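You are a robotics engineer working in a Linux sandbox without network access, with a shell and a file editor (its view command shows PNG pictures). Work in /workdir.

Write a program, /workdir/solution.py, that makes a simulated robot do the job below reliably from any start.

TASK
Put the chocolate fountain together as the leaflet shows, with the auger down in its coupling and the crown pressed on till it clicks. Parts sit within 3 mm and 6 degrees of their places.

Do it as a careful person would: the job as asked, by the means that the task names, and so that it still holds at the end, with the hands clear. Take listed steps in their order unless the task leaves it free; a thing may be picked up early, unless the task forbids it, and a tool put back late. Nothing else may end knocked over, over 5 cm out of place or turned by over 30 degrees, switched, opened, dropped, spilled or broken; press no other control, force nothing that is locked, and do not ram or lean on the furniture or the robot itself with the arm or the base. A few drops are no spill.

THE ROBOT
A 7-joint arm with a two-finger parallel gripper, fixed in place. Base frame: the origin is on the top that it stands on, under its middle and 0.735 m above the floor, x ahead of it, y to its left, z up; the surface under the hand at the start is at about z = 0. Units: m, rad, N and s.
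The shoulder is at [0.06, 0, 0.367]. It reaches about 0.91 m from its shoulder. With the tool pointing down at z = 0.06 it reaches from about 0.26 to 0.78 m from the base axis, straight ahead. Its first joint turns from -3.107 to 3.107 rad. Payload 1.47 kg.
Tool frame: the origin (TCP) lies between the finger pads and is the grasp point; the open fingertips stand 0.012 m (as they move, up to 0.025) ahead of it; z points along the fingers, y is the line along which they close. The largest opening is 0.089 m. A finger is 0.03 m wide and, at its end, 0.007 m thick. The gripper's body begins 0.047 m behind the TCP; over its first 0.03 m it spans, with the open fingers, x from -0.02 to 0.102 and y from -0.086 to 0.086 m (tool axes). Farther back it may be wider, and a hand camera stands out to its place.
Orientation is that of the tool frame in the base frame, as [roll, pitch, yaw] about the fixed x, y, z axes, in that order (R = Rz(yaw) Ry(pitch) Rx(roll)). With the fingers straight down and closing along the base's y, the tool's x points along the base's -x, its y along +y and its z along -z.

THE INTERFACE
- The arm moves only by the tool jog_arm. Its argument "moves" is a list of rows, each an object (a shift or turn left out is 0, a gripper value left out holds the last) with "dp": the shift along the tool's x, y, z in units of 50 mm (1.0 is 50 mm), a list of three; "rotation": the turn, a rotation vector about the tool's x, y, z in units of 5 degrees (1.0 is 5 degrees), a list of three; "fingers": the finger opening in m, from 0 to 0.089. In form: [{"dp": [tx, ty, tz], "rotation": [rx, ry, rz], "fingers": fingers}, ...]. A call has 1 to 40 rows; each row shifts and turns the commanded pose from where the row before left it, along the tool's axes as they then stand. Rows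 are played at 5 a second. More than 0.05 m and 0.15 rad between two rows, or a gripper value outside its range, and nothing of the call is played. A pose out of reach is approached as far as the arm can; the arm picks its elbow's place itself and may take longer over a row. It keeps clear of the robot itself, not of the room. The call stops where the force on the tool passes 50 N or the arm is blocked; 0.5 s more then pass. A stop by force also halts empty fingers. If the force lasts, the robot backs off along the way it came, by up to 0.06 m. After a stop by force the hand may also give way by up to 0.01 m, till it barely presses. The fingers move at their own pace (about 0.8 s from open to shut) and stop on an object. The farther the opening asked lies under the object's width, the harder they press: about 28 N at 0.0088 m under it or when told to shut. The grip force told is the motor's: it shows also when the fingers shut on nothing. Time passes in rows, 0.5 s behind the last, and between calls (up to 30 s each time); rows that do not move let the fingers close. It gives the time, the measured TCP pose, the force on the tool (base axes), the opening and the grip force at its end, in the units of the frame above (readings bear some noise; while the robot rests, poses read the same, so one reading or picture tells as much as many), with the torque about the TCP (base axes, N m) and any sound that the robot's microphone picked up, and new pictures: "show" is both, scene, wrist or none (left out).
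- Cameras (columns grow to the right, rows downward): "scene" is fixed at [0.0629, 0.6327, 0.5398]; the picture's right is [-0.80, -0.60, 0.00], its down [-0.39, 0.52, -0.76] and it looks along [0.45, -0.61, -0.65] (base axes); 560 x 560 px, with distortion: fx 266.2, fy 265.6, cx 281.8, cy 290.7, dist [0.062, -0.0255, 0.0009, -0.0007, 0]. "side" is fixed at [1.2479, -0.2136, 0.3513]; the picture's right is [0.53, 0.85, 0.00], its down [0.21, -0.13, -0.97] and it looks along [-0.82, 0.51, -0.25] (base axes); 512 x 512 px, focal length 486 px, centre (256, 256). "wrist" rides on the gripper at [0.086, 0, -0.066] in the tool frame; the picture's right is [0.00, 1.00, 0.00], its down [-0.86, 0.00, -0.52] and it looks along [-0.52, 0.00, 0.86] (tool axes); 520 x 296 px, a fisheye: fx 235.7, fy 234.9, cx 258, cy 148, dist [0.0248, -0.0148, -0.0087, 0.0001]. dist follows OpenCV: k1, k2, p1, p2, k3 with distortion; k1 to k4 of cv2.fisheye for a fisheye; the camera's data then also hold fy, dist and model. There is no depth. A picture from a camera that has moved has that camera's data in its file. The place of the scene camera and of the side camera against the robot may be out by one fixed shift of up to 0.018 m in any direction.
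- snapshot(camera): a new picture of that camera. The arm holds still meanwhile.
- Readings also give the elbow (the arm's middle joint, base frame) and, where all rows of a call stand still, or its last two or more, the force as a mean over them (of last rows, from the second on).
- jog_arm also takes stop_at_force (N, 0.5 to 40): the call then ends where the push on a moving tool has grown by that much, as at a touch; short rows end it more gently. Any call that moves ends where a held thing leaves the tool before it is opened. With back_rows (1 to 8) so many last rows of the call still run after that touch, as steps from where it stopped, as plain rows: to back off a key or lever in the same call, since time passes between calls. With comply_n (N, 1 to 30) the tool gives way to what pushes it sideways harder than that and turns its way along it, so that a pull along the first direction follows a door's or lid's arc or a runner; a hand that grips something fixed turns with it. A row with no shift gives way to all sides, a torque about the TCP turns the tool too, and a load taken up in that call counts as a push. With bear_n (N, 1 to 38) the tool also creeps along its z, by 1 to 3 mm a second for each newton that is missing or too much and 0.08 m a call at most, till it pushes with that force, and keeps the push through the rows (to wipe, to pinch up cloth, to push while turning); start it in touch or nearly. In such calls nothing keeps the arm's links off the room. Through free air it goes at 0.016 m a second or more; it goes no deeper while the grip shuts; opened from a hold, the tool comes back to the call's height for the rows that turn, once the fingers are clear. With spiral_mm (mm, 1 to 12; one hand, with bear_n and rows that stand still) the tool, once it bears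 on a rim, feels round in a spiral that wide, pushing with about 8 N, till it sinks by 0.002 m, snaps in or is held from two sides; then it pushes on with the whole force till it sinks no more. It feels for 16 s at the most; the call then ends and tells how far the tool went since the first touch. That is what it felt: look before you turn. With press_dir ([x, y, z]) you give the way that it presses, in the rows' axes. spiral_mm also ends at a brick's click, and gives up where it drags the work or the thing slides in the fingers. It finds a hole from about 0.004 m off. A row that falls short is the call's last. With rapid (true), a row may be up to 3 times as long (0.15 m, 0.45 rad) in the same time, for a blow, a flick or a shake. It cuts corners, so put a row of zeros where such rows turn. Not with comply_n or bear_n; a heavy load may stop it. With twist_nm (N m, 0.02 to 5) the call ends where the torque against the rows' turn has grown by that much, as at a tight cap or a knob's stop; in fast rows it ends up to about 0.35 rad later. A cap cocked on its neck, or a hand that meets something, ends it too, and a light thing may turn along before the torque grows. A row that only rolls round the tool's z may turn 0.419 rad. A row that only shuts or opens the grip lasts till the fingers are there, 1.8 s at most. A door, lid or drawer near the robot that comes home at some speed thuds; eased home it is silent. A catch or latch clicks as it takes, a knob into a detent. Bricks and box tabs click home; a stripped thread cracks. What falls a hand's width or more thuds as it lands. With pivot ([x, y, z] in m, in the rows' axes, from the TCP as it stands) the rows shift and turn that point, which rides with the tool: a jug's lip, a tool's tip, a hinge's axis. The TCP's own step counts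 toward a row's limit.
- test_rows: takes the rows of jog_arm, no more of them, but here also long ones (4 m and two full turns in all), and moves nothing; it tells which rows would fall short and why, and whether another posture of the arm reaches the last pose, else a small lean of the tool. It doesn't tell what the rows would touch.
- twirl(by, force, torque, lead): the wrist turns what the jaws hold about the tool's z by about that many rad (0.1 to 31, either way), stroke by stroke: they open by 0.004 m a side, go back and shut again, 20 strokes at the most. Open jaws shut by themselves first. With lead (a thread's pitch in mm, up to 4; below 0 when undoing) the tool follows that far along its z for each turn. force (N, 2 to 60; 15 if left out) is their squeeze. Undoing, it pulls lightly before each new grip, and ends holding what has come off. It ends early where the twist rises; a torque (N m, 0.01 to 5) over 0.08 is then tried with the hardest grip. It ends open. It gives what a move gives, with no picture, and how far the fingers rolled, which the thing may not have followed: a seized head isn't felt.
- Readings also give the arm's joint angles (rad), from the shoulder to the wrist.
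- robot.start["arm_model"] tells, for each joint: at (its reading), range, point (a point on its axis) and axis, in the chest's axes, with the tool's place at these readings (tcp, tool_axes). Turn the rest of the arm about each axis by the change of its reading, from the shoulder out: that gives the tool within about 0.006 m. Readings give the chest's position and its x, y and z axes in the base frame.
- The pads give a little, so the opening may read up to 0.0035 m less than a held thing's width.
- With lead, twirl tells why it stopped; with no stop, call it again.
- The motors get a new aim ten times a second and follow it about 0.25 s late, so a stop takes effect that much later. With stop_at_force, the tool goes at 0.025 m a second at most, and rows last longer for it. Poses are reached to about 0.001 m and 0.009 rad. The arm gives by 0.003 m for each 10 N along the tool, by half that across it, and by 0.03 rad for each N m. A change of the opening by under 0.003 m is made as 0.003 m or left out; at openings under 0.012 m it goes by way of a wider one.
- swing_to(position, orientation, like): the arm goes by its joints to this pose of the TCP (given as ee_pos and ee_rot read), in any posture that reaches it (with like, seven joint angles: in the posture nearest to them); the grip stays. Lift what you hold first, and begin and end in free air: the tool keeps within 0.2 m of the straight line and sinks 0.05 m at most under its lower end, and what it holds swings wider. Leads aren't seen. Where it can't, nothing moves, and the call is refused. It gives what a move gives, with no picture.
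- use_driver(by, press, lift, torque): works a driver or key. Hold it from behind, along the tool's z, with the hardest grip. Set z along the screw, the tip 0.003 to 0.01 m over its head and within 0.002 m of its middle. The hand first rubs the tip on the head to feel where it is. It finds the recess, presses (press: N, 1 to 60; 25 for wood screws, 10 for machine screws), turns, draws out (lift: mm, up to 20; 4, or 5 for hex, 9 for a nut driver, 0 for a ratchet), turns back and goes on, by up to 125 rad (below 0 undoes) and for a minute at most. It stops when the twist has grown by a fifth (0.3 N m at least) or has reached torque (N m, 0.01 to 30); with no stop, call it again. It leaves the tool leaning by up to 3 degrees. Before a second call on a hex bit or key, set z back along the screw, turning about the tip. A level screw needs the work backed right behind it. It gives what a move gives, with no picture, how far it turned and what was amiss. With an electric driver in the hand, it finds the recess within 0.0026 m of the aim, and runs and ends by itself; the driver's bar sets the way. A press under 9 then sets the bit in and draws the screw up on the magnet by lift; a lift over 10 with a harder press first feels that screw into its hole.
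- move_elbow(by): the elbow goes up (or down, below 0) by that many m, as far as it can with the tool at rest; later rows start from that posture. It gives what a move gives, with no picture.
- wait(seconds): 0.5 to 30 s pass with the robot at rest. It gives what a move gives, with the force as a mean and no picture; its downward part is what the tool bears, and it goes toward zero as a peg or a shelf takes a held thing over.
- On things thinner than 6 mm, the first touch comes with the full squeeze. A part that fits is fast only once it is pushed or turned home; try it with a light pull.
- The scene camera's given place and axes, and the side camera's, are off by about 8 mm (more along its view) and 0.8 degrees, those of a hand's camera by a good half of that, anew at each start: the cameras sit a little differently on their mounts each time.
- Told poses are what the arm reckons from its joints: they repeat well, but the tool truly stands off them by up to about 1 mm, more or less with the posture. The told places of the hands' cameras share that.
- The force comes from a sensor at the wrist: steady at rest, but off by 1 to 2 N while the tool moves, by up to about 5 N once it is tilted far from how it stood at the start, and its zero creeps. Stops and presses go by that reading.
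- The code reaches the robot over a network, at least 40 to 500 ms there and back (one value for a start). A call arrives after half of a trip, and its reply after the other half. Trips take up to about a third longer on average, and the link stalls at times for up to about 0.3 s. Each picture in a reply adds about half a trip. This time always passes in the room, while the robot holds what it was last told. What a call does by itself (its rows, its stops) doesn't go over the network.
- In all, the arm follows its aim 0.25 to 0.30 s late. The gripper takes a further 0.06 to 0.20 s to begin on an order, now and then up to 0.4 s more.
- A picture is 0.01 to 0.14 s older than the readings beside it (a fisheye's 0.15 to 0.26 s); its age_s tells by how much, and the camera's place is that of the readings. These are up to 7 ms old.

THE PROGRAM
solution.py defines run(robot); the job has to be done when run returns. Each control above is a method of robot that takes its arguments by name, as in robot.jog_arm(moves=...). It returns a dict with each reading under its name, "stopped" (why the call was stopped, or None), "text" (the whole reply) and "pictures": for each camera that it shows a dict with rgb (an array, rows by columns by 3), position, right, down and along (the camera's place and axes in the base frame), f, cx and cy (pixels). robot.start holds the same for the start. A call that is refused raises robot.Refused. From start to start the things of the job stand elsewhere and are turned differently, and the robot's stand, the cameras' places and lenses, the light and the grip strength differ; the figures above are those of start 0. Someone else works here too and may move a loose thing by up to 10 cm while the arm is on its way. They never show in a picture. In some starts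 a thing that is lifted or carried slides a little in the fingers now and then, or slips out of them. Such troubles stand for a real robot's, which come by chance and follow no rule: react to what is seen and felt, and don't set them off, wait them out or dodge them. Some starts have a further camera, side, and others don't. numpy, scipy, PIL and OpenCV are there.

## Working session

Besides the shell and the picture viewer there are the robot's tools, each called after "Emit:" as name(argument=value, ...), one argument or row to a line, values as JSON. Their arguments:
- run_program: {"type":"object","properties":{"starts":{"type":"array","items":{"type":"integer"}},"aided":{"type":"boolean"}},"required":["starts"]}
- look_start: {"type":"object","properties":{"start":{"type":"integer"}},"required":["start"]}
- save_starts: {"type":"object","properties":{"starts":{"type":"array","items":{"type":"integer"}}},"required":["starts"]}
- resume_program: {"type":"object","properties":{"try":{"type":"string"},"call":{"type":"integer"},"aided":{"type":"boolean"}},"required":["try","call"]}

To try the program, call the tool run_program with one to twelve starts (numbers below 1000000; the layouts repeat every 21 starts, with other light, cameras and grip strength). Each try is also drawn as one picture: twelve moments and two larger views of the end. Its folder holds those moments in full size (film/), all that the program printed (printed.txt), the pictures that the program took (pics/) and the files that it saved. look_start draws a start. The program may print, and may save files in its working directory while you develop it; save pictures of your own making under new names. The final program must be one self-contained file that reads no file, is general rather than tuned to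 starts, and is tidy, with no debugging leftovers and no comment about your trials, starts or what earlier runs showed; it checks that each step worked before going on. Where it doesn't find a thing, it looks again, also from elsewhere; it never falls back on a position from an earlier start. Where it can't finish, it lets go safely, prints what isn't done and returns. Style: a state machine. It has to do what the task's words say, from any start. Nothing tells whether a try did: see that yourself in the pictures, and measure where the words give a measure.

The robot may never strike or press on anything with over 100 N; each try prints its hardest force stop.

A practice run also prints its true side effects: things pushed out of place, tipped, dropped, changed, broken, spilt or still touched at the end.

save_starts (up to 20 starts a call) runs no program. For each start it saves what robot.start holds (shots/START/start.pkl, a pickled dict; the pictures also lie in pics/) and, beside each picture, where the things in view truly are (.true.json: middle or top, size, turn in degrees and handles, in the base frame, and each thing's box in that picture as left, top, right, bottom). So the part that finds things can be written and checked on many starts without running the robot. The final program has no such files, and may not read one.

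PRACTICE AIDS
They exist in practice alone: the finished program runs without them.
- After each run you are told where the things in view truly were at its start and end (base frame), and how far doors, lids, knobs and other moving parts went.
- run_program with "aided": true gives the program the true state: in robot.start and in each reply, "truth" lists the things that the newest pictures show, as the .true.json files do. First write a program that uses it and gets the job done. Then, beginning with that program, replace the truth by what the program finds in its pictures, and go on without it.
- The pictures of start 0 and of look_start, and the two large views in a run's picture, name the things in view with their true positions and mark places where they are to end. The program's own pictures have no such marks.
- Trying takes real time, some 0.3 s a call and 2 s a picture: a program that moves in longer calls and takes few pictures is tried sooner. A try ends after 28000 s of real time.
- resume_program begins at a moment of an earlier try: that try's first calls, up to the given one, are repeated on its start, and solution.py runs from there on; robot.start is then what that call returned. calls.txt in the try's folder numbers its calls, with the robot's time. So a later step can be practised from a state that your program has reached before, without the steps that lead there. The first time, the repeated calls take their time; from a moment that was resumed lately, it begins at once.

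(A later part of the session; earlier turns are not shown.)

```bash
cd /workdir; wc -l src/*.py; cat src/30_job.py
```

```text
   73 src/00_head.py
  208 src/10_parts.py
  376 src/15_vision.py
  352 src/20_arm.py
  748 src/30_job.py
 1757 total


# ---------------------------------------------------------------- the job

LOOKING_DOWN = np.radians(31)
SURVEY_SPOTS = [(0.38, -0.07), (0.35, -0.33), (0.45, 0.22), (0.55, -0.15)]
IN_FINGERS = (0.0004, 0.0004, 0.004, 0.03, 0.03)
ON_AXIS = (0.0007, 0.0007, 0.008, 0.02, 0.02)
TWISTS = np.radians([0, 7, -7, 16, -16, 28, -28, 42])
HEADINGS = 36
LYING, OVERTURNED = np.radians([50, 95])
LIFT = 0.031
HANDY_REACH = 0.5
MOST_VISITS = 9


@dataclass
class Hold:
    """How a part sits in the fingers: its foot and its axes (z up, x along its square) in tool axes.

    A part that was taken as it lay has to be set down, at one of the `tilts` (degrees), and taken anew.
    """
    part: Part
    foot: np.ndarray
    frame: np.ndarray
    tilts: tuple = ()

    @classmethod
    def planned(cls, part, lean):
        """The hold in which the lowest corner of the leaning pads is at the part's grip depth."""
        frame, slope = tool_axes(0, lean).T, np.tan(abs(lean)) + 1e-6
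        inward = np.clip(0.002 * (1 / slope - slope), -0.004, PAD_HALF_WIDTH)
        side = 1 if lean >= 0 else -1
        grip = np.array([-side * PAD_HALF_WIDTH, 0, fingertip(part.width)]) + side * inward * frame[:, 0]
        return cls(part, grip - (part.shape.height - part.depth) * frame[:, 2], frame)

    @classmethod
    def across_rod(cls, part, band, lean, roll):
        """A hold on one band of a rod that lies, with the pads just clear of what it lies on."""
        radius, high, _, low = band
        frame = turn(roll * UP) @ tool_axes(0, lean).T
        back = (max(radius - 0.003, 0.0065) - PAD_HALF_WIDTH * np.cos(lean)) / np.sin(lean)
        foot = (fingertip(2 * radius) - back) * UP - max((low + high) / 2, low + 0.021) * frame[:, 2]
        return cls(replace(part, width=2 * radius, opening=2 * radius + 0.016), foot, frame,
                   (0,) if part is AUGER else (0, -92, 92))

    @classmethod
    def by_sleeve(cls, part, lean):
        """A hold on the sleeve of a crown that lies upside down."""
        hold = cls.planned(replace(part, width=0.041, opening=0.06), lean)
        return cls(hold.part, hold.foot + part.shape.height * hold.frame[:, 2], hold.frame * [-1, 1, -1], (-92, -80, 80, 92))

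    @classmethod
    def by_skirt(cls, part, roll):
        """A hold on the rim of an overturned dome, with a finger on either face of its skirt."""
        r, z, radius, _ = part.shape.bands[-1]
        inward, tangent = np.array([radius - r, 0, z]) / np.hypot(radius - r, z), level(np.pi / 2)
        frame = turn(roll * UP) @ np.array([tangent, np.cross(inward, tangent), inward])
        foot = (fingertip(0.003) - 0.013) * UP + radius * frame[:, 0]
        return cls(replace(part, width=0.003, opening=0.026), foot, frame, (35, 45, 55, 65))

    @property
    def lying(self):
        return bool(self.tilts)

    def tool_pose(self, foot, frame):
        axes = frame @ self.frame.T
        return foot - axes @ self.foot, axes

    def body(self, place, axes):
        return Body(self.part.shape, place + axes @ self.foot, axes @ self.frame[:, 2], askew=self.lying)

    def balls(self):
        shape, size = self.part.shape, min(0.012, self.part.shape.radius)
        heights = np.linspace(size, shape.height - size, 2 + int(shape.height / 0.03))
        centres = np.array([(shape.radius - size) * level(a) + z * UP for z in heights for a in around(16)])
        return np.column_stack([self.foot + centres @ self.frame.T, np.full(len(centres), size + 0.001)])


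class Job:
    """The state machine. Each state is a method that returns the next state.

    survey -> see_fountain -> grasp -> carry -> seat -> inspect -> grasp ... -> press_crown -> finish.
    A state that fails raises Trouble; `recover` then leads through put_back, review or search to a new grasp.
    """

    def __init__(self, robot):
        self.robot, self.arm = robot, Arm(robot)
        self.mount, self.tint, self.overviews = 0 * MOUNT_DOUBTS, np.ones(3), []
        self.axis, self.leaflet = None, None
        self.shaft_turn, self.shaft_seen_at = 0.0, None
        self.loose, self.homes = {}, {}
        self.fitted, self.clicked = 0, False
        self.hold, self.way_out = None, None
        self.setbacks = 0

    def run(self):
        state, visits = self.survey, Counter()
        while state:
            visits[state, self.fitted] += 1
            if visits[state, self.fitted] > MOST_VISITS:
                state = self.finish
            try:
                state = state()
            except (Trouble, self.robot.Refused) as trouble:
                print(f"{state.__name__}, {self.part.name}: {trouble}")
                state = None if state == self.finish else self.recover(state)

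    # ---- what is known

    @property
    def part(self):
        return LEAFLET_ORDER[min(self.fitted, len(LEAFLET_ORDER) - 1)]

    @property
    def fountain(self):
        return Body(FOUNTAINS[self.fitted], self.axis)

    @property
    def held(self):
        return self.hold.body(self.arm.place, self.arm.axes)

    def others(self):
        return [body for name, body in self.loose.items() if name != self.part.name]

    def layers(self):
        return [Body(part.shape, self.axis + part.seat * UP) for part in LEAFLET_ORDER[:self.fitted]]

    def room(self, work=None, hold=None):
        """The things on the table; `work` is the part or the fountain that the hand may come close to.

        To reach a part that has fallen among the others, the hand may come closer to them.
        """
        fountain = [(*self.axis[:2], 0.085, 0.0, 0.06), (*self.axis[:2], 0.063, 0.0, 0.076), (*self.axis[:2], 0.008, 0.0, 0.1)]
        fountain += [post for body in self.layers() for post in body.posts()]
        body = None if hold or self.hold else self.loose.get(self.part.name)
        own, trim = body.posts() if body else [], 0.008 if body and body.askew else 0.0
        rest = [(x, y, radius - trim, foot, top - trim) for other in self.others() for x, y, radius, foot, top in other.posts()]
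        if work == "fountain":
            return Room(rest, fountain, self.leaflet)
        if body and self.on_fountain(body):
            over = [post for post in fountain if body.askew and post[4] > body.top[2] + 0.02]
            return Room(rest + over, fountain + own, self.leaflet)
        return Room(rest + fountain, own, self.leaflet)

    def on_fountain(self, body):
        return flat_distance(body.centre, self.axis) < 0.1 and body.lowest > 0.06

    def gripping(self, hold=None):
        return abs(self.arm.gap - (self.hold or hold).part.width) < 0.006

    def check_grip(self, hold=None):
        if not self.gripping(hold):
            raise Trouble("it is not in the fingers")

    # ---- looking

    def picture(self):
        self.arm.rest()
        picture = self.robot.snapshot(camera="wrist")["pictures"]["wrist"]
        return View(picture, self.arm, self.mount, self.tint)

    def look(self, target, distance, room, facing=None, unlike=(), slant=0.0):
        """A picture from over a target, at one of some distances, if possible facing one way and unlike other pictures."""
        routes, costs = [], []
        for length, lean, heading in product(np.ravel(distance), np.radians([0, 15, 30]), around(16) + (facing or 0.0)):
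            axes = tool_axes(heading, LOOKING_DOWN + lean)
            eye = target + length * (UP - np.tan(lean + 0.12) * level(heading))
            routes.append([(eye - axes @ CAMERA_IN_TOOL, axes)])
            alike = sum(1 + np.cos(heading - bearing(view.axes[:, 0])) for view in unlike)
            askew = 0 if facing is None else abs(wrap(heading - facing, np.pi))
            costs.append(3 * abs(lean - slant) + 0.3 * alike + 2 * askew + 16 * length)
        if self.arm.gap < OPEN - 0.004:
            self.arm.fingers(OPEN)
        self.arm.begin(self.arm.plans(routes, room, costs), room)
        return self.picture()

    def look_twice(self, target, distance):
        first = self.look(target + 0.03 * UP, distance, self.room())
        return [first, self.look(target + 0.03 * UP, distance + 0.06, self.room(), unlike=[first] * 2)]

    def look_from_two_sides(self, target, distance, posts=()):
        room = self.room()
        room.work.extend(posts)
        distances = distance, 1.5 * distance
        first = self.look(target, distances, room, slant=np.radians(15))
        return [first, self.look(target, distances, room, unlike=[first] * 6, slant=np.radians(15))]

    def guesses(self, views, middle, reach, *heights):
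        return find_askew(views, self.part.shape, middle, reach, heights, self.layers() + self.others(), self.leaflet)

    def make_out(self, guesses):
        """Whether a closer look shows the part, however it lies, at one of these guesses; if so, notes its pose."""
        for guess in guesses:
            views, low = self.look_from_two_sides(guess.centre, 0.19, guess.posts()), max(0.0, guess.lowest - 0.02)
            found = self.guesses(views, guess.centre, 0.03, low, low + 0.04)
            if found and found[0].match > SURE_MATCH:
                self.loose[self.part.name] = self.as_it_stands(views, found[0])
                return True
        return False

    @staticmethod
    def as_it_stands(views, body):
        """A part that is low and all but upright stands level, on a tray or on the table beside it."""
        if body.tilt > np.radians(4) or body.lowest > TRAY_RIM:
            return body
        on_tray = max(painted(view, body, (("teal", 1, body.shape.radius + 0.006, 0),)) for view in views) > 0.5
        return Body(body.shape, at_height(body.top, TRAY_FLOOR * on_tray))

    def learn_mount(self, views, bodies):
        """Works out how the camera sits from the places at which these pictures show the same things."""
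        for reach in (0.016, 0.005):
            found = [(view, name, spot(view, body.shape, body.foot, reach, most=1))
                     for view in views for name, body in bodies.items() if steep(view, body.top)]
            sightings = [entry for entry in found if entry[2].match > CLEAR_MATCH]
            if len(sightings) < 8:
                raise Trouble("too few things show clearly")
            self.mount, places = calibrate(sightings, self.mount)
            for view in views:
                view.remount(self.mount)
            for name, place in places.items():
                bodies[name].foot = at_height(place, bodies[name].foot[2])

    def name_parts(self, views, reach):
        """Finds the loose parts that are still missing, the big ones first."""
        for part in sorted(LEAFLET_ORDER, key=lambda part: -part.shape.radius):
            if part.name not in self.loose:
                body = find(views, part.shape, self.axis + TRAY_FLOOR * UP, reach, [self.fountain, *self.loose.values()])
                self.loose.update({part.name: body} if body else {})

    # ---- states: finding things

    def find_base(self, room):
        """Finds the base from high up and makes sure of it from right above. Returns the two pictures."""
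        for x, y in SURVEY_SPOTS:
            first = self.look(np.array([x, y, 0.0]), 0.62, room, facing=0.0)
            self.tint = self.tint * first.balance()
            base = spot(first, BASE, np.array([x, y, 0.0]), 0.5)
            if base.match > GOOD_MATCH:
                leaflet = find_leaflet(first, base.foot)
                second = self.look(base.foot, 0.5, room, facing=leaflet and bearing(leaflet[1]))
                base = spot(second, BASE, base.foot, 0.03)
                if base.match > GOOD_MATCH:
                    self.axis = at_height(base.foot, 0)
                    return [first, second]
        raise Trouble("the base is not to be seen")

    def survey(self):
        """Finds the base, the leaflet and the parts from above."""
        high, low = (Room([(0.45, 0.0, 1.2, -1.0, top)], []) for top in (0.29, 0.18))
        self.arm.shift(max(0.0, 0.4 - self.arm.place[2]) * UP)
        views = self.find_base(high)
        leaflet = find_leaflet(views[1], self.axis)
        if leaflet is None or abs(views[1].axes[:, 1] @ leaflet[1]) > 0.6:
            views.append(self.look(self.axis, 0.5, high, facing=leaflet and bearing(leaflet[1]), unlike=views[1:]))
            leaflet = find_leaflet(views[2], self.axis) or leaflet
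        if leaflet is None:
            raise Trouble("the leaflet is not to be seen")
        self.leaflet = low.leaflet = leaflet
        along = np.cross(leaflet[1], UP)
        for way in (-0.26, 0.26):
            views.append(self.look(self.axis + way * along - 0.02 * leaflet[1], 0.37, low, unlike=views[1:]))
        base, self.loose = self.fountain, {}
        rough = {part.name: best_of(spot(view, part.shape, self.axis + TRAY_FLOOR * UP, 0.45) for view in views[-2:])
                 for part in (BASIN, LARGE, MEDIUM, SIEVE, SMALL, CROWN, COUPLING)}
        self.learn_mount(views, {"base": base, **rough})
        self.axis = base.foot
        self.name_parts(views[1:], 0.5)
        for way in (-0.16, 0.16, 0.32, -0.32):
            if len(self.loose) < len(LEAFLET_ORDER):
                views.append(self.look(self.axis + way * along, 0.44, low, unlike=views[2:]))
                self.learn_mount(views, {"base": base, **self.loose})
                self.name_parts(views[1:], 0.55)
        missing = [part.name for part in LEAFLET_ORDER if part.name not in self.loose]
        if missing:
            raise Trouble(f"not to be seen: {', '.join(missing)}")
        self.overviews, self.homes = views, {name: (body.foot, 0.0) for name, body in self.loose.items()}
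        return self.see_fountain

    def see_fountain(self):
        """Measures where the fountain stands and how its shaft is turned; the first time, also the camera's mount."""
        shape, views = FOUNTAINS[self.fitted], []
        for _ in range(7):
            views.append(self.look(self.fountain.top, 0.135, self.room(), unlike=views[-1:] * 2))
            body = spot(views[-1], shape, self.axis, 0.015)
            if body.match < GOOD_MATCH or flat_distance(body.foot, self.axis) > 0.012:
                self.find_fountain()
                views = []
            elif len(views) == 3 or self.fitted > 2:
                break
        else:
            raise Trouble("the fountain does not show clearly")
        if self.overviews:
            self.learn_mount(self.overviews + views, {"base": self.fountain, **self.loose})
            self.overviews = []
        self.axis = at_height(np.median([spot(view, shape, self.axis, 0.015).foot for view in views], 0), 0)
        self.see_shaft(views)
        return self.next_step()

    def see_shaft(self, views):
        """Measures how the square shaft, or the square hole of the coupling on it, is turned."""
        turns = [square_turn(view, self.fountain.top, 0.0055 if self.fitted < 2 else 0.007) for view in views]
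< truncated lines 310-466 >
        square = square_turn(view, body.top, 0.007) if part is COUPLING else square
        arm.bring(grip, body.top, within=0.001, tries=1)
        arm.fingers(hold.part.width - 0.012)

        view = self.picture()
        self.check_grip(hold)
        across, meant = arm.axes[:, 1], hold.body(arm.place, arm.axes)
        up = tipping(body.up, body.up - body.askew * across * (across @ (body.up - meant.up))) @ body.up
        top = body.top - across * (across @ (body.top - meant.top))
        centred = Body(part.shape, top - part.shape.height * up, up, askew=body.askew)
        gripped = fit(view, centred, play_of(body) / 5)
        gripped = gripped if gripped.match > GOOD_MATCH else centred
        self.take_hold(hold, gripped, square if part.square else None)
        if not body.askew and not self.on_fountain(body):
            self.homes[part.name] = gripped.foot, square
        return self.lift

    def take_hold(self, hold, body, square=None):
        """Notes how the part sits in the fingers and, if given, how its square is turned."""
        arm, frame = self.arm, self.arm.axes @ hold.frame
        frame = tipping(frame[:, 2], body.up) @ frame if square is None else body.frame @ turn(square * UP)
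        self.hold = replace(hold, foot=arm.axes.T @ (body.foot - arm.place), frame=arm.axes.T @ frame)
        arm.load = self.hold.balls()

    def under_plate(self, foot):
        """Whether the part, lifted straight up from there, would catch under the robot's plate."""
        shape = self.part.shape
        return shape.height < PLATE[0, 2] and plate_gap(at_height(foot, PLATE[:, 2].mean())) < shape.radius + 0.008

    def way_clear_of_plate(self, foot):
        """The shortest level shift that takes a low part out from under the robot's plate."""
        radius, room = self.part.shape.radius, self.room()
        shifts = np.array([length * level(angle) for length in np.arange(0, 0.08, 0.005) for angle in around(16)])
        gaps = [room.gaps(at_height(foot, z) + shifts, with_work=False) - radius for z in (0.02, PLATE[:, 2].mean())]
        return shifts[np.argmax(np.minimum(np.min(gaps, 0), 0.012) - 0.1 * np.linalg.norm(shifts, axis=1))]

    def lift(self):
        """Lifts the part clear and checks how it sits in the fingers."""
        arm, held = self.arm, self.held
        if self.on_fountain(held):
            arm.go(arm.aim[0] + max(LIFT, self.part.entry + 0.02 - held.lowest) * UP, stop_at_force=15)
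        else:
            top = arm.aim[0][2] + LIFT
            if self.under_plate(held.foot):
                arm.go(arm.aim[0] + 0.013 * UP)
                arm.go(arm.aim[0] + self.way_clear_of_plate(held.foot), step=0.015)
            arm.go(arm.aim[0] + (top - arm.aim[0][2]) * (held.up if self.part is AUGER and not self.hold.lying else UP), step=0.012)
        self.way_out = None
        if self.hold.lying:
            return self.put_back
        if self.check_hold(self.picture()) and self.setbacks < 3:
            raise Trouble("it slid in the fingers")
        return self.carry

    def check_hold(self, view):
        """Measures the part in the fingers again; tells whether it has slid."""
        self.check_grip()
        before = self.held
        fits = [fit(view, before, IN_FINGERS, window=window, start=-drop * UP)
                for window, drop in ((1.5, 0), (4, 0), (4, 0.004), (4, 0.008))]
        body = max(fits, key=lambda body: body.match + MATCH_NOISE * (abs(body.top[2] - before.top[2]) < 0.0028))
        if body.match < 0.7 * GOOD_MATCH or angle_between(body.up, before.up) > np.radians(4):
            raise Trouble("it has turned in the fingers")
        slid = body.top[2] < before.top[2] - 0.0028 or flat_distance(body.top, before.top) > 0.0015
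        body = Body(before.shape, before.foot + slid * (body.top - before.top), before.up)
        if self.part is AUGER and not self.hold.lying and flat_distance(body.foot, self.axis) > 0.1:
            body = leaning(view, body)
        self.take_hold(self.hold, body)
        return slid

    def carry(self):
        """Takes the part over the fountain and looks at both."""
        plan = self.arm.begin(self.seat_plans(self.hold), self.room("fountain"))
        view = self.picture()
        self.check_hold(view)
        seen = self.fountain_past_part(view)
        if seen.match < GOOD_MATCH or self.part.square and flat_distance(seen.foot, self.shaft_seen_at) > 0.02:
            raise Trouble("the fountain is not where it was")
        moved, self.axis = flat_distance(seen.foot, self.axis), at_height(seen.foot, 0)
        if moved > 0.005:
            return self.carry
        self.arm.go(*plan.route[1])
        return self.seat

    def fountain_past_part(self, view):
        """The fountain as it shows past the held part. The basin leaves just the shaft to be seen, through its hole."""
        if self.part is BASIN:
            return Body(BASE, self.axis, match=painted(view, self.fountain, SHAFT_PAINT))
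        seen = refit(view, self.fountain, [self.held])
        if seen.match > CLEAR_MATCH:
            return seen
        elsewhere = spot(view, self.fountain.shape, self.axis, 0.12, [self.held], most=8)
        return elsewhere if elsewhere.match > seen.match + MATCH_NOISE else seen

    def lower(self, seat, entry, twists):
        """Lowers the held part onto a seat. Where it sticks, it feels for the hole and is turned a little."""
        arm, foot, start = self.arm, self.hold.foot, self.arm.aim[1]
        for twist in twists:
            arm.bring(foot, at_height(seat, entry + 0.005), turn(twist * UP) @ start)
            for _ in range(3):
                arm.shift((seat[2] - 0.003 - self.held.foot[2]) * UP, step=0.003, stop_at_force=4)
                self.check_grip()
                left = self.held.foot[2] - seat[2]
                if left < 0.005:
                    if left > 0.0015:
                        arm.bear(7)
                    return
                arm.bear(8, spiral_mm=3)
                self.check_grip()
                if self.held.foot[2] - seat[2] > left - 0.002 or flat_distance(self.held.foot, seat) > (0.006 if self.part.square else 0.012):
                    break
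            arm.go(arm.aim[0] + (entry + 0.005 - self.held.foot[2]) * UP, stop_at_force=15)
        raise Trouble("it does not go down to its seat")

    def let_go(self):
        """Opens the fingers and draws them away. A skirt rests on the lower finger till that slopes down."""
        arm, part, hold = self.arm, self.part, self.hold
        self.loose[part.name] = Body(part.shape, self.held.foot)
        self.hold, arm.load = None, NO_LOAD
        if hold.lying and part in DOMES:
            arm.fingers(0.05)
            slope = turn(0.55 * turn_vector(tipping(arm.axes[:, 2], -UP)))
            arm.move(arm.aim[0] - 0.05 * arm.axes[:, 2] - 0.02 * UP, slope @ arm.axes)
        else:
            arm.fingers(hold.part.width + 0.015)
        self.way_out = -0.06 * arm.axes[:, 2] if hold.lying or part in DOMES else (part.depth + 0.03) * UP
        self.withdraw()

    def withdraw(self):
        way_out, self.way_out = self.way_out, None
        if way_out is not None:
            self.arm.shift(way_out, step=0.02)

    def seat(self):
        """Sets the part down on the fountain. Those with much play are shifted onto its axis before they are let go."""
        part, seat = self.part, self.axis + self.part.seat * UP
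        self.arm.sounds.clear()
        self.lower(seat, part.entry, TWISTS if part.square else [0.0, 0.0])
        if part in (TOWER, SIEVE) and 0.0008 < flat_distance(self.held.foot, seat) < 0.004:
            self.arm.shift(at_height(seat - self.held.foot, 0), stop_at_force=3)
        self.let_go()
        return self.inspect

    def in_place(self, body):
        return abs(body.foot[2] - self.part.seat) < 0.0055 and angle_between(body.up, UP) < np.radians(5)

    def on_axis(self, view, heights):
        """The part as it shows best on the fountain's axis, tried at several heights.

        The crown's hole looks just like the tower's, so the crown's rim has to show by itself.
        """
        fits = [fit(view, Body(self.part.shape, self.axis + z * UP), ON_AXIS, [self.fountain], window=4) for z in heights]
        body = max(fits, key=lambda body: body.match + MATCH_NOISE * self.in_place(body))
        body.match *= painted(view, body)
        if self.part is CROWN:
            body.match *= fit(view, replace(body, shape=CROWN_RIM), play_of(body) / 8, window=1.5).match > 0.13
        return body

    def count_in(self, views):
        """Takes the part as fitted."""
        self.loose.pop(self.part.name, None)
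        self.fitted, self.setbacks = self.fitted + 1, 0
        if self.part is AUGER:
            self.see_shaft(views)
        return self.next_step()

    def inspect(self):
        """Checks in a picture that the part sits where the leaflet shows it."""
        view = self.picture()
        whole = refit(view, Body(FOUNTAINS[self.fitted + 1], self.axis))
        if whole.match > GOOD_MATCH:
            self.axis = at_height(whole.foot, 0)
            body = self.on_axis(view, [self.part.seat, self.part.seat + 0.012])
            if body.match > GOOD_MATCH and self.in_place(body):
                return self.count_in([view])
        return self.review

    def press_crown(self):
        """Presses in the crown's cup with the fingers nearly shut, harder and harder, till it clicks."""
        arm, gap = self.arm, 0.012
        arm.fingers(gap)
        tips, crown = fingertip(gap) * UP, Body(CROWN.shape, self.axis + CROWN.seat * UP)
        routes = [[(crown.top + (fingertip(gap) + z) * UP, tool_axes(heading, 0)) for z in (0.035, -0.016)]
                  for heading in around(12)]
        room = self.room("fountain")
        arm.begin(arm.plans(routes, room, self.attempt_bias(len(routes)), at_work=True), room)
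        seen = refit(self.picture(), crown)
        if seen.match < GOOD_MATCH or flat_distance(seen.foot, self.axis) > 0.005:
            raise Trouble("the crown is not where it was")
        self.way_out = 0.05 * UP
        arm.bring(tips, seen.top - 0.002 * UP, within=0.0006)
        if not arm.shift(-0.018 * UP, step=0.002, stop_at_force=3):
            raise Trouble("the fingers missed the crown")
        touch = arm.place
        for force in (10, 18, 26, 32, 38):
            if "snap" in arm.sounds or flat_distance(arm.place, touch) > 0.006:
                break
            arm.bear(force, at_height(touch - arm.place, 0))
        else:
            if "snap" not in arm.sounds:
                arm.shift(-0.002 * UP, step=0.0005)
        self.clicked = "snap" in arm.sounds
        if not self.clicked:
            raise Trouble("the crown did not click")
        self.withdraw()
        return self.see_fountain

    # ---- states: after a setback

    def recover(self, state):
        """Chooses how to go on after a state has failed."""
        self.setbacks += 1
        if self.clicked:
            return self.finish
        if self.fitted == len(LEAFLET_ORDER):
            self.fitted -= 1
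            self.loose[CROWN.name] = Body(CROWN.shape, self.axis + CROWN.seat * UP)
        if self.hold and not self.gripping():
            self.loose[self.part.name] = Body(self.part.shape, at_height(self.held.foot, TRAY_FLOOR))
            self.hold, self.arm.load, self.way_out = None, NO_LOAD, self.way_out if state == self.lift else 0.03 * UP
        if self.hold:
            return self.put_back
        if self.shaft_seen_at is None:
            return self.survey
        return self.back_off

    def back_off(self):
        """Opens the fingers, draws them away and looks at things anew."""
        self.arm.fingers(max(self.arm.gap, self.part.opening))
        self.withdraw()
        last = self.loose.get(self.part.name)
        return self.review if last is None or flat_distance(last.foot, self.axis) < 0.13 else self.search

    def put_back(self):
        """Sets the held part down on a tray, to take it anew."""
        part, arm, home = self.part, self.arm, self.homes[self.part.name][0]
        away = flat_distance(self.held.foot, home) > 0.08 or self.held.tilt > np.radians(4)
        if flat_distance(self.held.foot, self.axis) < 0.03:
            arm.go(arm.aim[0] + max(0.0, part.entry + 0.02 - self.held.foot[2]) * UP, stop_at_force=15)
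        if away:
            home = self.hold.body(*arm.begin(self.stand_plans(self.hold), self.room()).route[-1]).foot
        elif self.under_plate(home):
            home = home + self.way_clear_of_plate(home)
        self.check_grip()
        if part is AUGER:
            before = self.hold.frame[:, 2]
            self.check_hold(self.picture())
            if angle_between(before, self.hold.frame[:, 2]) > 0.01:
                return self.carry
            self.lower(home, SOCKET_TOP, TWISTS)
        else:
            arm.go(arm.aim[0] + at_height(home - self.held.foot, 0))
            arm.shift((home[2] - 0.004 - self.held.foot[2]) * UP, step=0.004, stop_at_force=4)
        tipped = self.held.tilt > np.radians(20)
        self.let_go()
        self.loose[part.name].foot[2] = home[2]
        return self.search if tipped else self.see_fountain if away else self.grasp

    def review(self):
        """Looks from two sides whether the part is on the fountain: in its place, stuck above it or askew."""
        part = self.part
        views = self.look_from_two_sides(self.axis + (part.entry + part.shape.height) * UP, 0.14)
        whole = best_of(spot(view, shape, self.axis, 0.1) for view in views for shape in FOUNTAINS[self.fitted:][:2])
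        if whole.match > GOOD_MATCH:
            self.axis = at_height(whole.foot, 0)
            first, second = (self.on_axis(view, np.arange(part.seat, part.entry + 0.012, 0.006)) for view in views)
            if first.match + second.match > 2 * CLEAR_MATCH and abs(first.foot[2] - second.foot[2]) < 0.006:
                self.loose[part.name] = best_of([first, second])
                return self.count_in(views) if self.in_place(self.loose[part.name]) else self.grasp
        if self.make_out(self.guesses(views, self.axis, 0.09, 0.07, part.entry + 0.02)):
            return self.grasp
        return self.search if whole.match > GOOD_MATCH else self.see_fountain

    def finish(self):
        """Lets go, takes the hand clear and tells how things stand."""
        undone = [part.name for part in LEAFLET_ORDER[self.fitted:]]
        if undone or not self.clicked:
            print("Not done:", ", ".join([f"the {name} is not fitted" for name in undone] or ["the crown has not clicked"]))
        else:
            print("The fountain is together and its crown has clicked.")
        if self.hold and self.gripping():
            self.arm.shift(-self.held.foot[2] * UP, step=0.005, stop_at_force=4)
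            self.let_go()
        self.withdraw()
        self.arm.shift(0.04 * UP)


def run(robot):
    Job(robot).run()
```

```bash
cd /workdir; cat src/00_head.py src/10_parts.py; cat dev/c4.py dev/show.py dev/sum.sh dev/mk.sh; ls runs/033_start87
```

```text
"""Puts the chocolate fountain together in the order of its leaflet.

Everything is found with the wrist camera, whose true place on the hand is first worked out from
several views of the table. Each part is a round body whose circles are fitted to the pictures:
on its tray, in the fingers and on the fountain. `Job` is the state machine that does the work.
"""
from collections import Counter
from dataclasses import dataclass, field, replace
from itertools import product

import cv2
import numpy as np
from scipy.optimize import least_squares
from scipy.spatial.transform import Rotation

UP = np.array([0.0, 0.0, 1.0])


class Trouble(Exception):
    """A step did not work; the state machine decides how to go on."""


class NoWay(Trouble):
    """The arm cannot get there that way; nothing has been touched."""


def turn(vector):
    return Rotation.from_rotvec(vector).as_matrix()


def turn_vector(matrix):
    return Rotation.from_matrix(matrix).as_rotvec()


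def tipping(start, end):
    """The shortest turn from one direction to another."""
    axis = np.cross(start, end)
    return turn(axis * angle_between(start, end) / (np.linalg.norm(axis) + 1e-12))


def angle_between(a, b):
    return np.arctan2(np.linalg.norm(np.cross(a, b)), a @ b)


def level(angle):
    return np.array([np.cos(angle), np.sin(angle), 0.0])


def bearing(vector):
    return np.arctan2(vector[1], vector[0])


def wrap(angle, period=2 * np.pi):
    return (angle + period / 2) % period - period / 2


def around(count):
    return np.arange(count) * 2 * np.pi / count


def at_height(place, z):
    return np.array([place[0], place[1], z])


def flat_distance(a, b):
    return float(np.hypot(a[0] - b[0], a[1] - b[1]))


def tool_axes(heading, lean):
    """Tool axes with the camera toward `heading` and the fingers leaning that way by `lean`."""
    x = np.cos(lean) * level(heading) + np.sin(lean) * UP
    z = np.sin(lean) * level(heading) - np.cos(lean) * UP
    return np.column_stack([x, np.cross(z, x), z])


# ---------------------------------------------------------------- the fountain's parts

# A circle shows as a step in colour. A thin rim shows as two steps from near by and as a ridge from afar.
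STEP, NEAR_STEP, FAR_RIDGE = range(3)
NEAR_BY = 0.135


@dataclass(eq=False)
class Shape:
    """A round body, in radii and heights over its foot.

    outlines: lines along its surface; rings: (radius, height, kind) of the circles that show when it stands;
    paint: (colour, sign, radius, height) of circles that have a colour (sign 1) or lack it (sign -1),
    the body's own colour first; side_rings: (radius, height) of further circles that show when it lies.
    """
    outlines: list
    rings: list
    paint: tuple = ()
    side_rings: tuple = ()

    def __post_init__(self):
        self.radius, self.height = np.vstack(self.outlines).max(0)
        self.is_rod = self.height > 2 * self.radius
        self.bands = np.array([(*a, *b) for line in self.outlines for a, b in zip(line, line[1:])])
        circles = [circle(*ring) for ring in self.rings]
        self.marks = np.vstack(circles)
        self.ring_of = np.repeat(np.arange(len(circles)), [len(marks) for marks in circles])
        self.points = self.marks[:, :3]
        self.side_marks = [circle(*ring) for ring in self.side_rings]

    def silhouette(self, eye):
        """Marks on the lines along which the surface turns away from an eye."""
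        marks = []
        for r, z, next_r, next_z in self.bands[np.abs(self.bands[:, 3] - self.bands[:, 1]) > 0.004]:
            slope, length = (next_r - r) / (next_z - z), np.hypot(next_r - r, next_z - z)
            cosine = (r + slope * (eye[2] - z)) / (np.hypot(eye[0], eye[1]) + 1e-9)
            for side in (-1, 1) if abs(cosine) < 1 else ():
                out = level(bearing(eye) + side * np.arccos(cosine))
                way = ((next_r - r) * out + (next_z - z) * UP) / length
                marks += [(*(r * out + z * UP + s * way), *way, STEP) for s in np.arange(0.0015, length, 0.003)]
        return np.reshape(marks, (-1, 7))


def circle(radius, z, kind=STEP):
    """Marks on a circle. A mark is a point on an edge, the edge's tangent there and its kind."""
    return np.array([(*(radius * level(angle) + z * UP), *level(angle + np.pi / 2), kind)
                     for angle in around(36 + int(500 * radius))])


def rim(inner, outer, z):
    return [(inner, z, NEAR_STEP), (outer, z, NEAR_STEP), ((inner + outer) / 2, z, FAR_RIDGE)]


def dome(bore, radius, height, colour):
    """A tier or the sieve: a collar on a skirt."""
    collar, neck = bore + 0.0045, height - 0.01
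    outline = [(bore, neck), (bore, height), (collar, height), (collar, neck),
               (0.4 * collar + 0.6 * radius, 0.6 * neck), (radius, 0)]
    return Shape([outline], [(bore, height, STEP), (bore, neck, NEAR_STEP), (collar, height, STEP), (radius, 0, STEP)],
                 ((colour, 1, radius - 0.008, 0.4 * neck), ("pale" if colour == "steel" else colour, -1, radius + 0.007, 0),
                  ("dark", 1, 0.6 * bore, height)), ((collar, neck), (bore, neck)))


@dataclass
class Part:
    """A part, how it is held and where it goes.

    width, opening: the grip's width and that of the fingers as they come; depth: how far under the top
    the pads reach; leans: the tool's leans in degrees, best first; entry, seat: the foot's height on the
    fountain where it can first touch and where it ends; square: whether it sits on a square.
    """
    name: str
    shape: Shape
    width: float
    opening: float
    depth: float
    leans: tuple
    entry: float
    seat: float
    square: bool = False


BASE = Shape(
    [[(0, 0.099), (0.004, 0.099), (0.004, 0.086), (0.0073, 0.086), (0.0073, 0.075), (0.058, 0.075), (0.075, 0.006),
      (0.075, 0)]],
    [(0.0073, 0.086, STEP), (0.058, 0.075, STEP), (0.075, 0.003, STEP)],
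    (("maroon", 1, 0.02, 0.075), ("maroon", 1, 0.05, 0.075), ("maroon", -1, 0.1, 0.03)))
SHAFT_PAINT = (("grey", 1, 0.003, 0.09),)
BASIN = Part("basin", Shape(
    [[(0.0076, 0), (0.0076, 0.011), (0.0115, 0.011), (0.0115, 0.003), (0.0262, 0.003), (0.0262, 0.0135),
      (0.029, 0.0135), (0.029, 0.003), (0.06, 0.003), (0.081, 0.027), (0.081, 0.038), (0.083, 0.038),
      (0.083, 0.026), (0.061, 0)]],
    [(0.0076, 0.011, STEP), *rim(0.0262, 0.029, 0.0135), *rim(0.0809, 0.083, 0.038)],
    (("steel", 1, 0.045, 0.003), ("steel", 1, 0.07, 0.015), ("pale", -1, 0.092, 0.035))),
    0.058, 0.072, 0.033, (30, 15, 0, 40, 46), 0.1, 0.075)
COUPLING = Part("drive coupling", Shape(
    [[(0, 0.026), (0.009, 0.026), (0.009, 0)]],
    [(0.0092, 0.026, STEP), (0.009, 0, STEP)],
    (("red", 1, 0.0065, 0.026), ("red", 1, 0.006, 0.013), ("red", -1, 0.02, 0.015))),
    0.018, 0.027, 0.017, (30, 15, 45, 0, 55, 63, -15), 0.099, 0.087, square=True)
AUGER = Part("auger", Shape(
    [[(0, 0.133), (0.0065, 0.133), (0.0065, 0.117), (0.011, 0.117), (0.011, 0.014), (0.004, 0.012), (0.004, 0)]],
    [(0.0064, 0.133, STEP)],
    (("cream", 1, 0.004, 0.133), ("steel", 1, 0.005, 0.08), ("steel", 1, 0.005, 0.03), ("pale", -1, 0.02, 0.03),
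     ("cream", -1, 0.014, 0.133))),
    0.013, 0.04, 0.015, (30, 15, 0, 40), 0.113, 0.101, square=True)
TOWER = Part("tower", Shape(
    [[(0.0123, 0.12), (0.0123, 0.16), (0.0164, 0.16), (0.0164, 0.125), (0.019, 0.122), (0.019, 0.089),
      (0.0217, 0.086), (0.0217, 0.053), (0.0244, 0.05), (0.0244, 0)]],
    [(0.0123, 0.16, STEP), (0.0164, 0.16, STEP)],
    (("steel", 1, 0.014, 0.16), ("dark", 1, 0.007, 0.16)),
    ((0.0244, 0), (0.0244, 0.05), (0.0217, 0.086), (0.019, 0.122))),
    0.033, 0.05, 0.03, (30, 15, 0, 40), 0.235, 0.079)
SIEVE = Part("lump sieve", dome(0.0249, 0.0449, 0.025, "black"), 0.058, 0.071, 0.009, (63, 66), 0.23, 0.079)
LARGE = Part("large tier", dome(0.0222, 0.0619, 0.03, "steel"), 0.053, 0.067, 0.009, (45, 55, 62), 0.23, 0.112)
MEDIUM = Part("medium tier", dome(0.0195, 0.0499, 0.03, "steel"), 0.048, 0.062, 0.009, (40, 30, 55, 15), 0.23, 0.148)
SMALL = Part("small tier", dome(0.017, 0.039, 0.03, "steel"), 0.043, 0.057, 0.009, (35, 20, 50, 0), 0.23, 0.184)
CROWN = Part("crown", Shape(
    [[(0.0122, 0.012), (0.0122, 0.0135), (0.025, 0.021), (0.0263, 0.029), (0.028, 0.029), (0.0266, 0.0205),
      (0.0205, 0.013), (0.0205, 0), (0.017, 0), (0.017, 0.012), (0.0122, 0.012)]],
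    [(0.0122, 0.0135, STEP), *rim(0.0263, 0.028, 0.029)],
    (("steel", 1, 0.018, 0.018), ("dark", 1, 0.007, 0.0135), ("pale", -1, 0.035, 0.025)),
    ((0.0205, 0), (0.0205, 0.012), (0.028, 0.029))),
    0.056, 0.069, 0.011, (30, 15, 45, 0, 55, -15), 0.241, 0.231)
CROWN_RIM = replace(CROWN.shape, rings=CROWN.shape.rings[1:])
LEAFLET_ORDER = [BASIN, COUPLING, AUGER, TOWER, SIEVE, LARGE, MEDIUM, SMALL, CROWN]
DOMES = SIEVE, LARGE, MEDIUM, SMALL
TRAY_FLOOR, TRAY_RIM, SOCKET_TOP = 0.004, 0.012, 0.018


def fountain_shape(count):
    """The base with the first `count` parts on it."""
    layers = [(BASE, 0.0)] + [(part.shape, part.seat) for part in LEAFLET_ORDER[:count]]
    return Shape([[(r, z + foot) for r, z in line] for shape, foot in layers for line in shape.outlines],
                 [(r, z + foot, kind) for shape, foot in layers for r, z, kind in shape.rings],
                 () if count else BASE.paint)


FOUNTAINS = [fountain_shape(count) for count in range(len(LEAFLET_ORDER) + 1)]


@dataclass
class Body:
    """A shape at a place; askew if it does not stand level. A fit to a picture tells how well it matched, from 0 to 1."""
    shape: Shape
    foot: np.ndarray
    up: np.ndarray = field(default_factory=UP.copy)
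    match: float = 0.0
    askew: bool = False

    @property
    def frame(self):
        return tipping(UP, self.up)

    @property
    def top(self):
        return self.foot + self.shape.height * self.up

    @property
    def centre(self):
        return (self.foot + self.top) / 2

    @property
    def tilt(self):
        return angle_between(self.up, UP)

    @property
    def lowest(self):
        """The height of its lowest point."""
        return self.foot[2] + (np.vstack(self.shape.outlines) @ [-np.sin(self.tilt), self.up[2]]).min()

    def placed(self, points):
        return self.foot + points @ self.frame.T

    def marks(self, eye):
        """The marks of the edges that may show to an eye, in the body's axes."""
        shape, eye = self.shape, (eye - self.foot) @ self.frame
        near = np.linalg.norm(shape.points[:, 2:] * UP - eye, axis=1) < NEAR_BY
        marks = shape.marks[shape.marks[:, 6] != np.where(near, FAR_RIDGE, NEAR_STEP)]
        if not self.askew:
            return marks[marks[:, 2] < eye[2]]
        if shape.side_marks and angle_between(eye, UP) > np.radians(50):
            marks = np.vstack([marks[marks[:, 6] == STEP], *shape.side_marks])
        return np.vstack([marks, shape.silhouette(eye)])

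    def posts(self):
        """Upright cylinders (x, y, radius, foot, top) that cover the body."""
        radius, side = self.shape.radius, np.hypot(*self.up[:2])
        spine = np.linspace(self.foot, self.top, 1 + int(side * self.shape.height / 0.012))
        if len(spine) == 1:
            return [(*self.foot[:2], radius, self.foot[2] - side * radius, self.top[2] + side * radius)]
        return [(x, y, radius, 0.0, z + side * radius) for x, y, z in spine]

    def hides(self, eye, points):
        """Which of the points this body hides from an eye: their lines of sight cut one of its conical bands."""
        eye, points = (eye - self.foot) @ self.frame, (points - self.foot)[:, None] @ self.frame
        sight, (r, z, next_r, next_z) = eye - points, self.shape.bands.T
        rise = np.where(np.abs(sight[..., 2]) < 1e-5, 1e-5, sight[..., 2])
        slope = sight[..., :2] / rise[..., None]
        start, run = points[..., :2] + (z - points[..., 2])[..., None] * slope, (next_z - z)[:, None] * slope
        a, b = (run * run).sum(-1) - (next_r - r) ** 2, (start * run).sum(-1) - r * (next_r - r)
        square = b * b - a * ((start * start).sum(-1) - r * r)
        on_band = (np.multiply.outer([-1, 1], np.sqrt(np.abs(square))) - b) / (a + 1e-18)
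        on_sight = (z + on_band * (next_z - z) - points[..., 2]) / rise
        beyond = on_sight * np.linalg.norm(sight, axis=-1) > (0.005 if self.askew else 0.0015)
        return ((square > 0) & (on_band >= 0) & (on_band <= 1) & beyond & (on_sight < 1)).any((0, 2))
exec(open('/workdir/dev/lib.py').read())
import io
OBJ=LEAFLET_ORDER+[p.shape for p in LEAFLET_ORDER]+[Body,Hold,Part,Shape,View]
class Un(pickle.Unpickler):
    def persistent_load(s,i): return OBJ[i]
def state(f):
    name,d,aim,load,ch,T,n=Un(open(f,'rb')).load()
    st=pickle.load(open('/workdir/shots/0/start.pkl','rb')); J=Job(types.SimpleNamespace(start=st)); J.__dict__.update(d); J.arm.chain.__dict__.update(ch); J.arm.load=load; J.T=T; return J
exec(open('/workdir/dev/lib.py').read())
r,k=sys.argv[1:3]; ims=[]
for n in sys.argv[3:]:
    v=load2(glob.glob(f'/workdir/runs/{r}/{n}_*.pkl')[0]); im=cv2.resize(v.rgb[:,:,::-1].copy(),None,fx=1.4,fy=1.4,interpolation=cv2.INTER_CUBIC)
    cv2.circle(im,tuple(np.round(v.project(np.array(v.T[k]['centre']))*1.4).astype(int).tolist()),3,(0,0,255),1); ims.append(label(im,n))
grid([cv2.resize(i,None,fx=.5,fy=.5,interpolation=cv2.INTER_AREA) for i in ims],4) if len(ims)>6 else grid(ims,2)
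#!/bin/sh
cd /workdir
for d in runs/$1_start*; do echo "== $d"; grep -E "^(PRINT|EVENT|  REFUSED|Traceback)" $d/log.txt | grep -vE "EVENT moved crown|has clicked" | grep -vE "EVENT inhand.*None$" | cut -c1-${2:-170} | head -${3:-8}; done
#!/bin/sh
cd /workdir
if [ "$1" = final ]; then cat src/*.py > solution.py; else cat src/*.py dev/logwrap.py > solution.py; fi
[ "$1" = drop ] && sed -i 's/^DROP=False/DROP=True/' solution.py
python -m py_compile solution.py && wc -l solution.py
008_survey_basin.pkl
011_survey_basin.pkl
014_survey_basin.pkl
018_survey_basin.pkl
021_see_fountain_basin.pkl
025_see_fountain_basin.pkl
029_see_fountain_basin.pkl
036_grasp_basin.pkl
040_grasp_basin.pkl
044_grasp_basin.pkl
047_lift_basin.pkl
053_carry_basin.pkl
060_inspect_basin.pkl
066_grasp_coupling.pkl
070_grasp_coupling.pkl
074_grasp_coupling.pkl
077_lift_coupling.pkl
083_carry_coupling.pkl
094_inspect_coupling.pkl
099_grasp_auger.pkl
103_grasp_auger.pkl
107_grasp_auger.pkl
110_lift_auger.pkl
115_carry_auger.pkl
122_inspect_auger.pkl
127_grasp_tower.pkl
131_grasp_tower.pkl
135_grasp_tower.pkl
138_lift_tower.pkl
143_carry_tower.pkl
154_see_fountain_tower.pkl
160_grasp_tower.pkl
164_grasp_tower.pkl
168_grasp_tower.pkl
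171_lift_tower.pkl
176_carry_tower.pkl
187_see_fountain_tower.pkl
194_grasp_tower.pkl
198_grasp_tower.pkl
202_grasp_tower.pkl
205_lift_tower.pkl
210_carry_tower.pkl
214_carry_tower.pkl
218_carry_tower.pkl
229_see_fountain_tower.pkl
234_grasp_tower.pkl
238_grasp_tower.pkl
242_grasp_tower.pkl
245_lift_tower.pkl
250_carry_tower.pkl
261_see_fountain_tower.pkl
267_grasp_tower.pkl
271_grasp_tower.pkl
275_grasp_tower.pkl
278_lift_tower.pkl
283_carry_tower.pkl
294_see_fountain_tower.pkl
300_grasp_tower.pkl
304_grasp_tower.pkl
308_grasp_tower.pkl
311_lift_tower.pkl
316_carry_tower.pkl
328_see_fountain_tower.pkl
334_grasp_tower.pkl
338_grasp_tower.pkl
342_grasp_tower.pkl
345_lift_tower.pkl
350_carry_tower.pkl
361_see_fountain_tower.pkl
367_grasp_tower.pkl
371_grasp_tower.pkl
375_grasp_tower.pkl
378_lift_tower.pkl
calls.txt
film
film.png
log.txt
pics
printed.txt
solution.py
state_143_put_back.st
state_154_grasp.st
state_168_lift.st
state_176_put_back.st
state_187_grasp.st
state_202_lift.st
state_218_put_back.st
state_229_grasp.st
state_242_lift.st
state_250_put_back.st
state_261_grasp.st
state_275_lift.st
state_283_put_back.st
state_294_grasp.st
state_308_lift.st
state_316_put_back.st
state_328_grasp.st
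state_342_lift.st
state_350_put_back.st
state_361_grasp.st
state_375_lift.st
```

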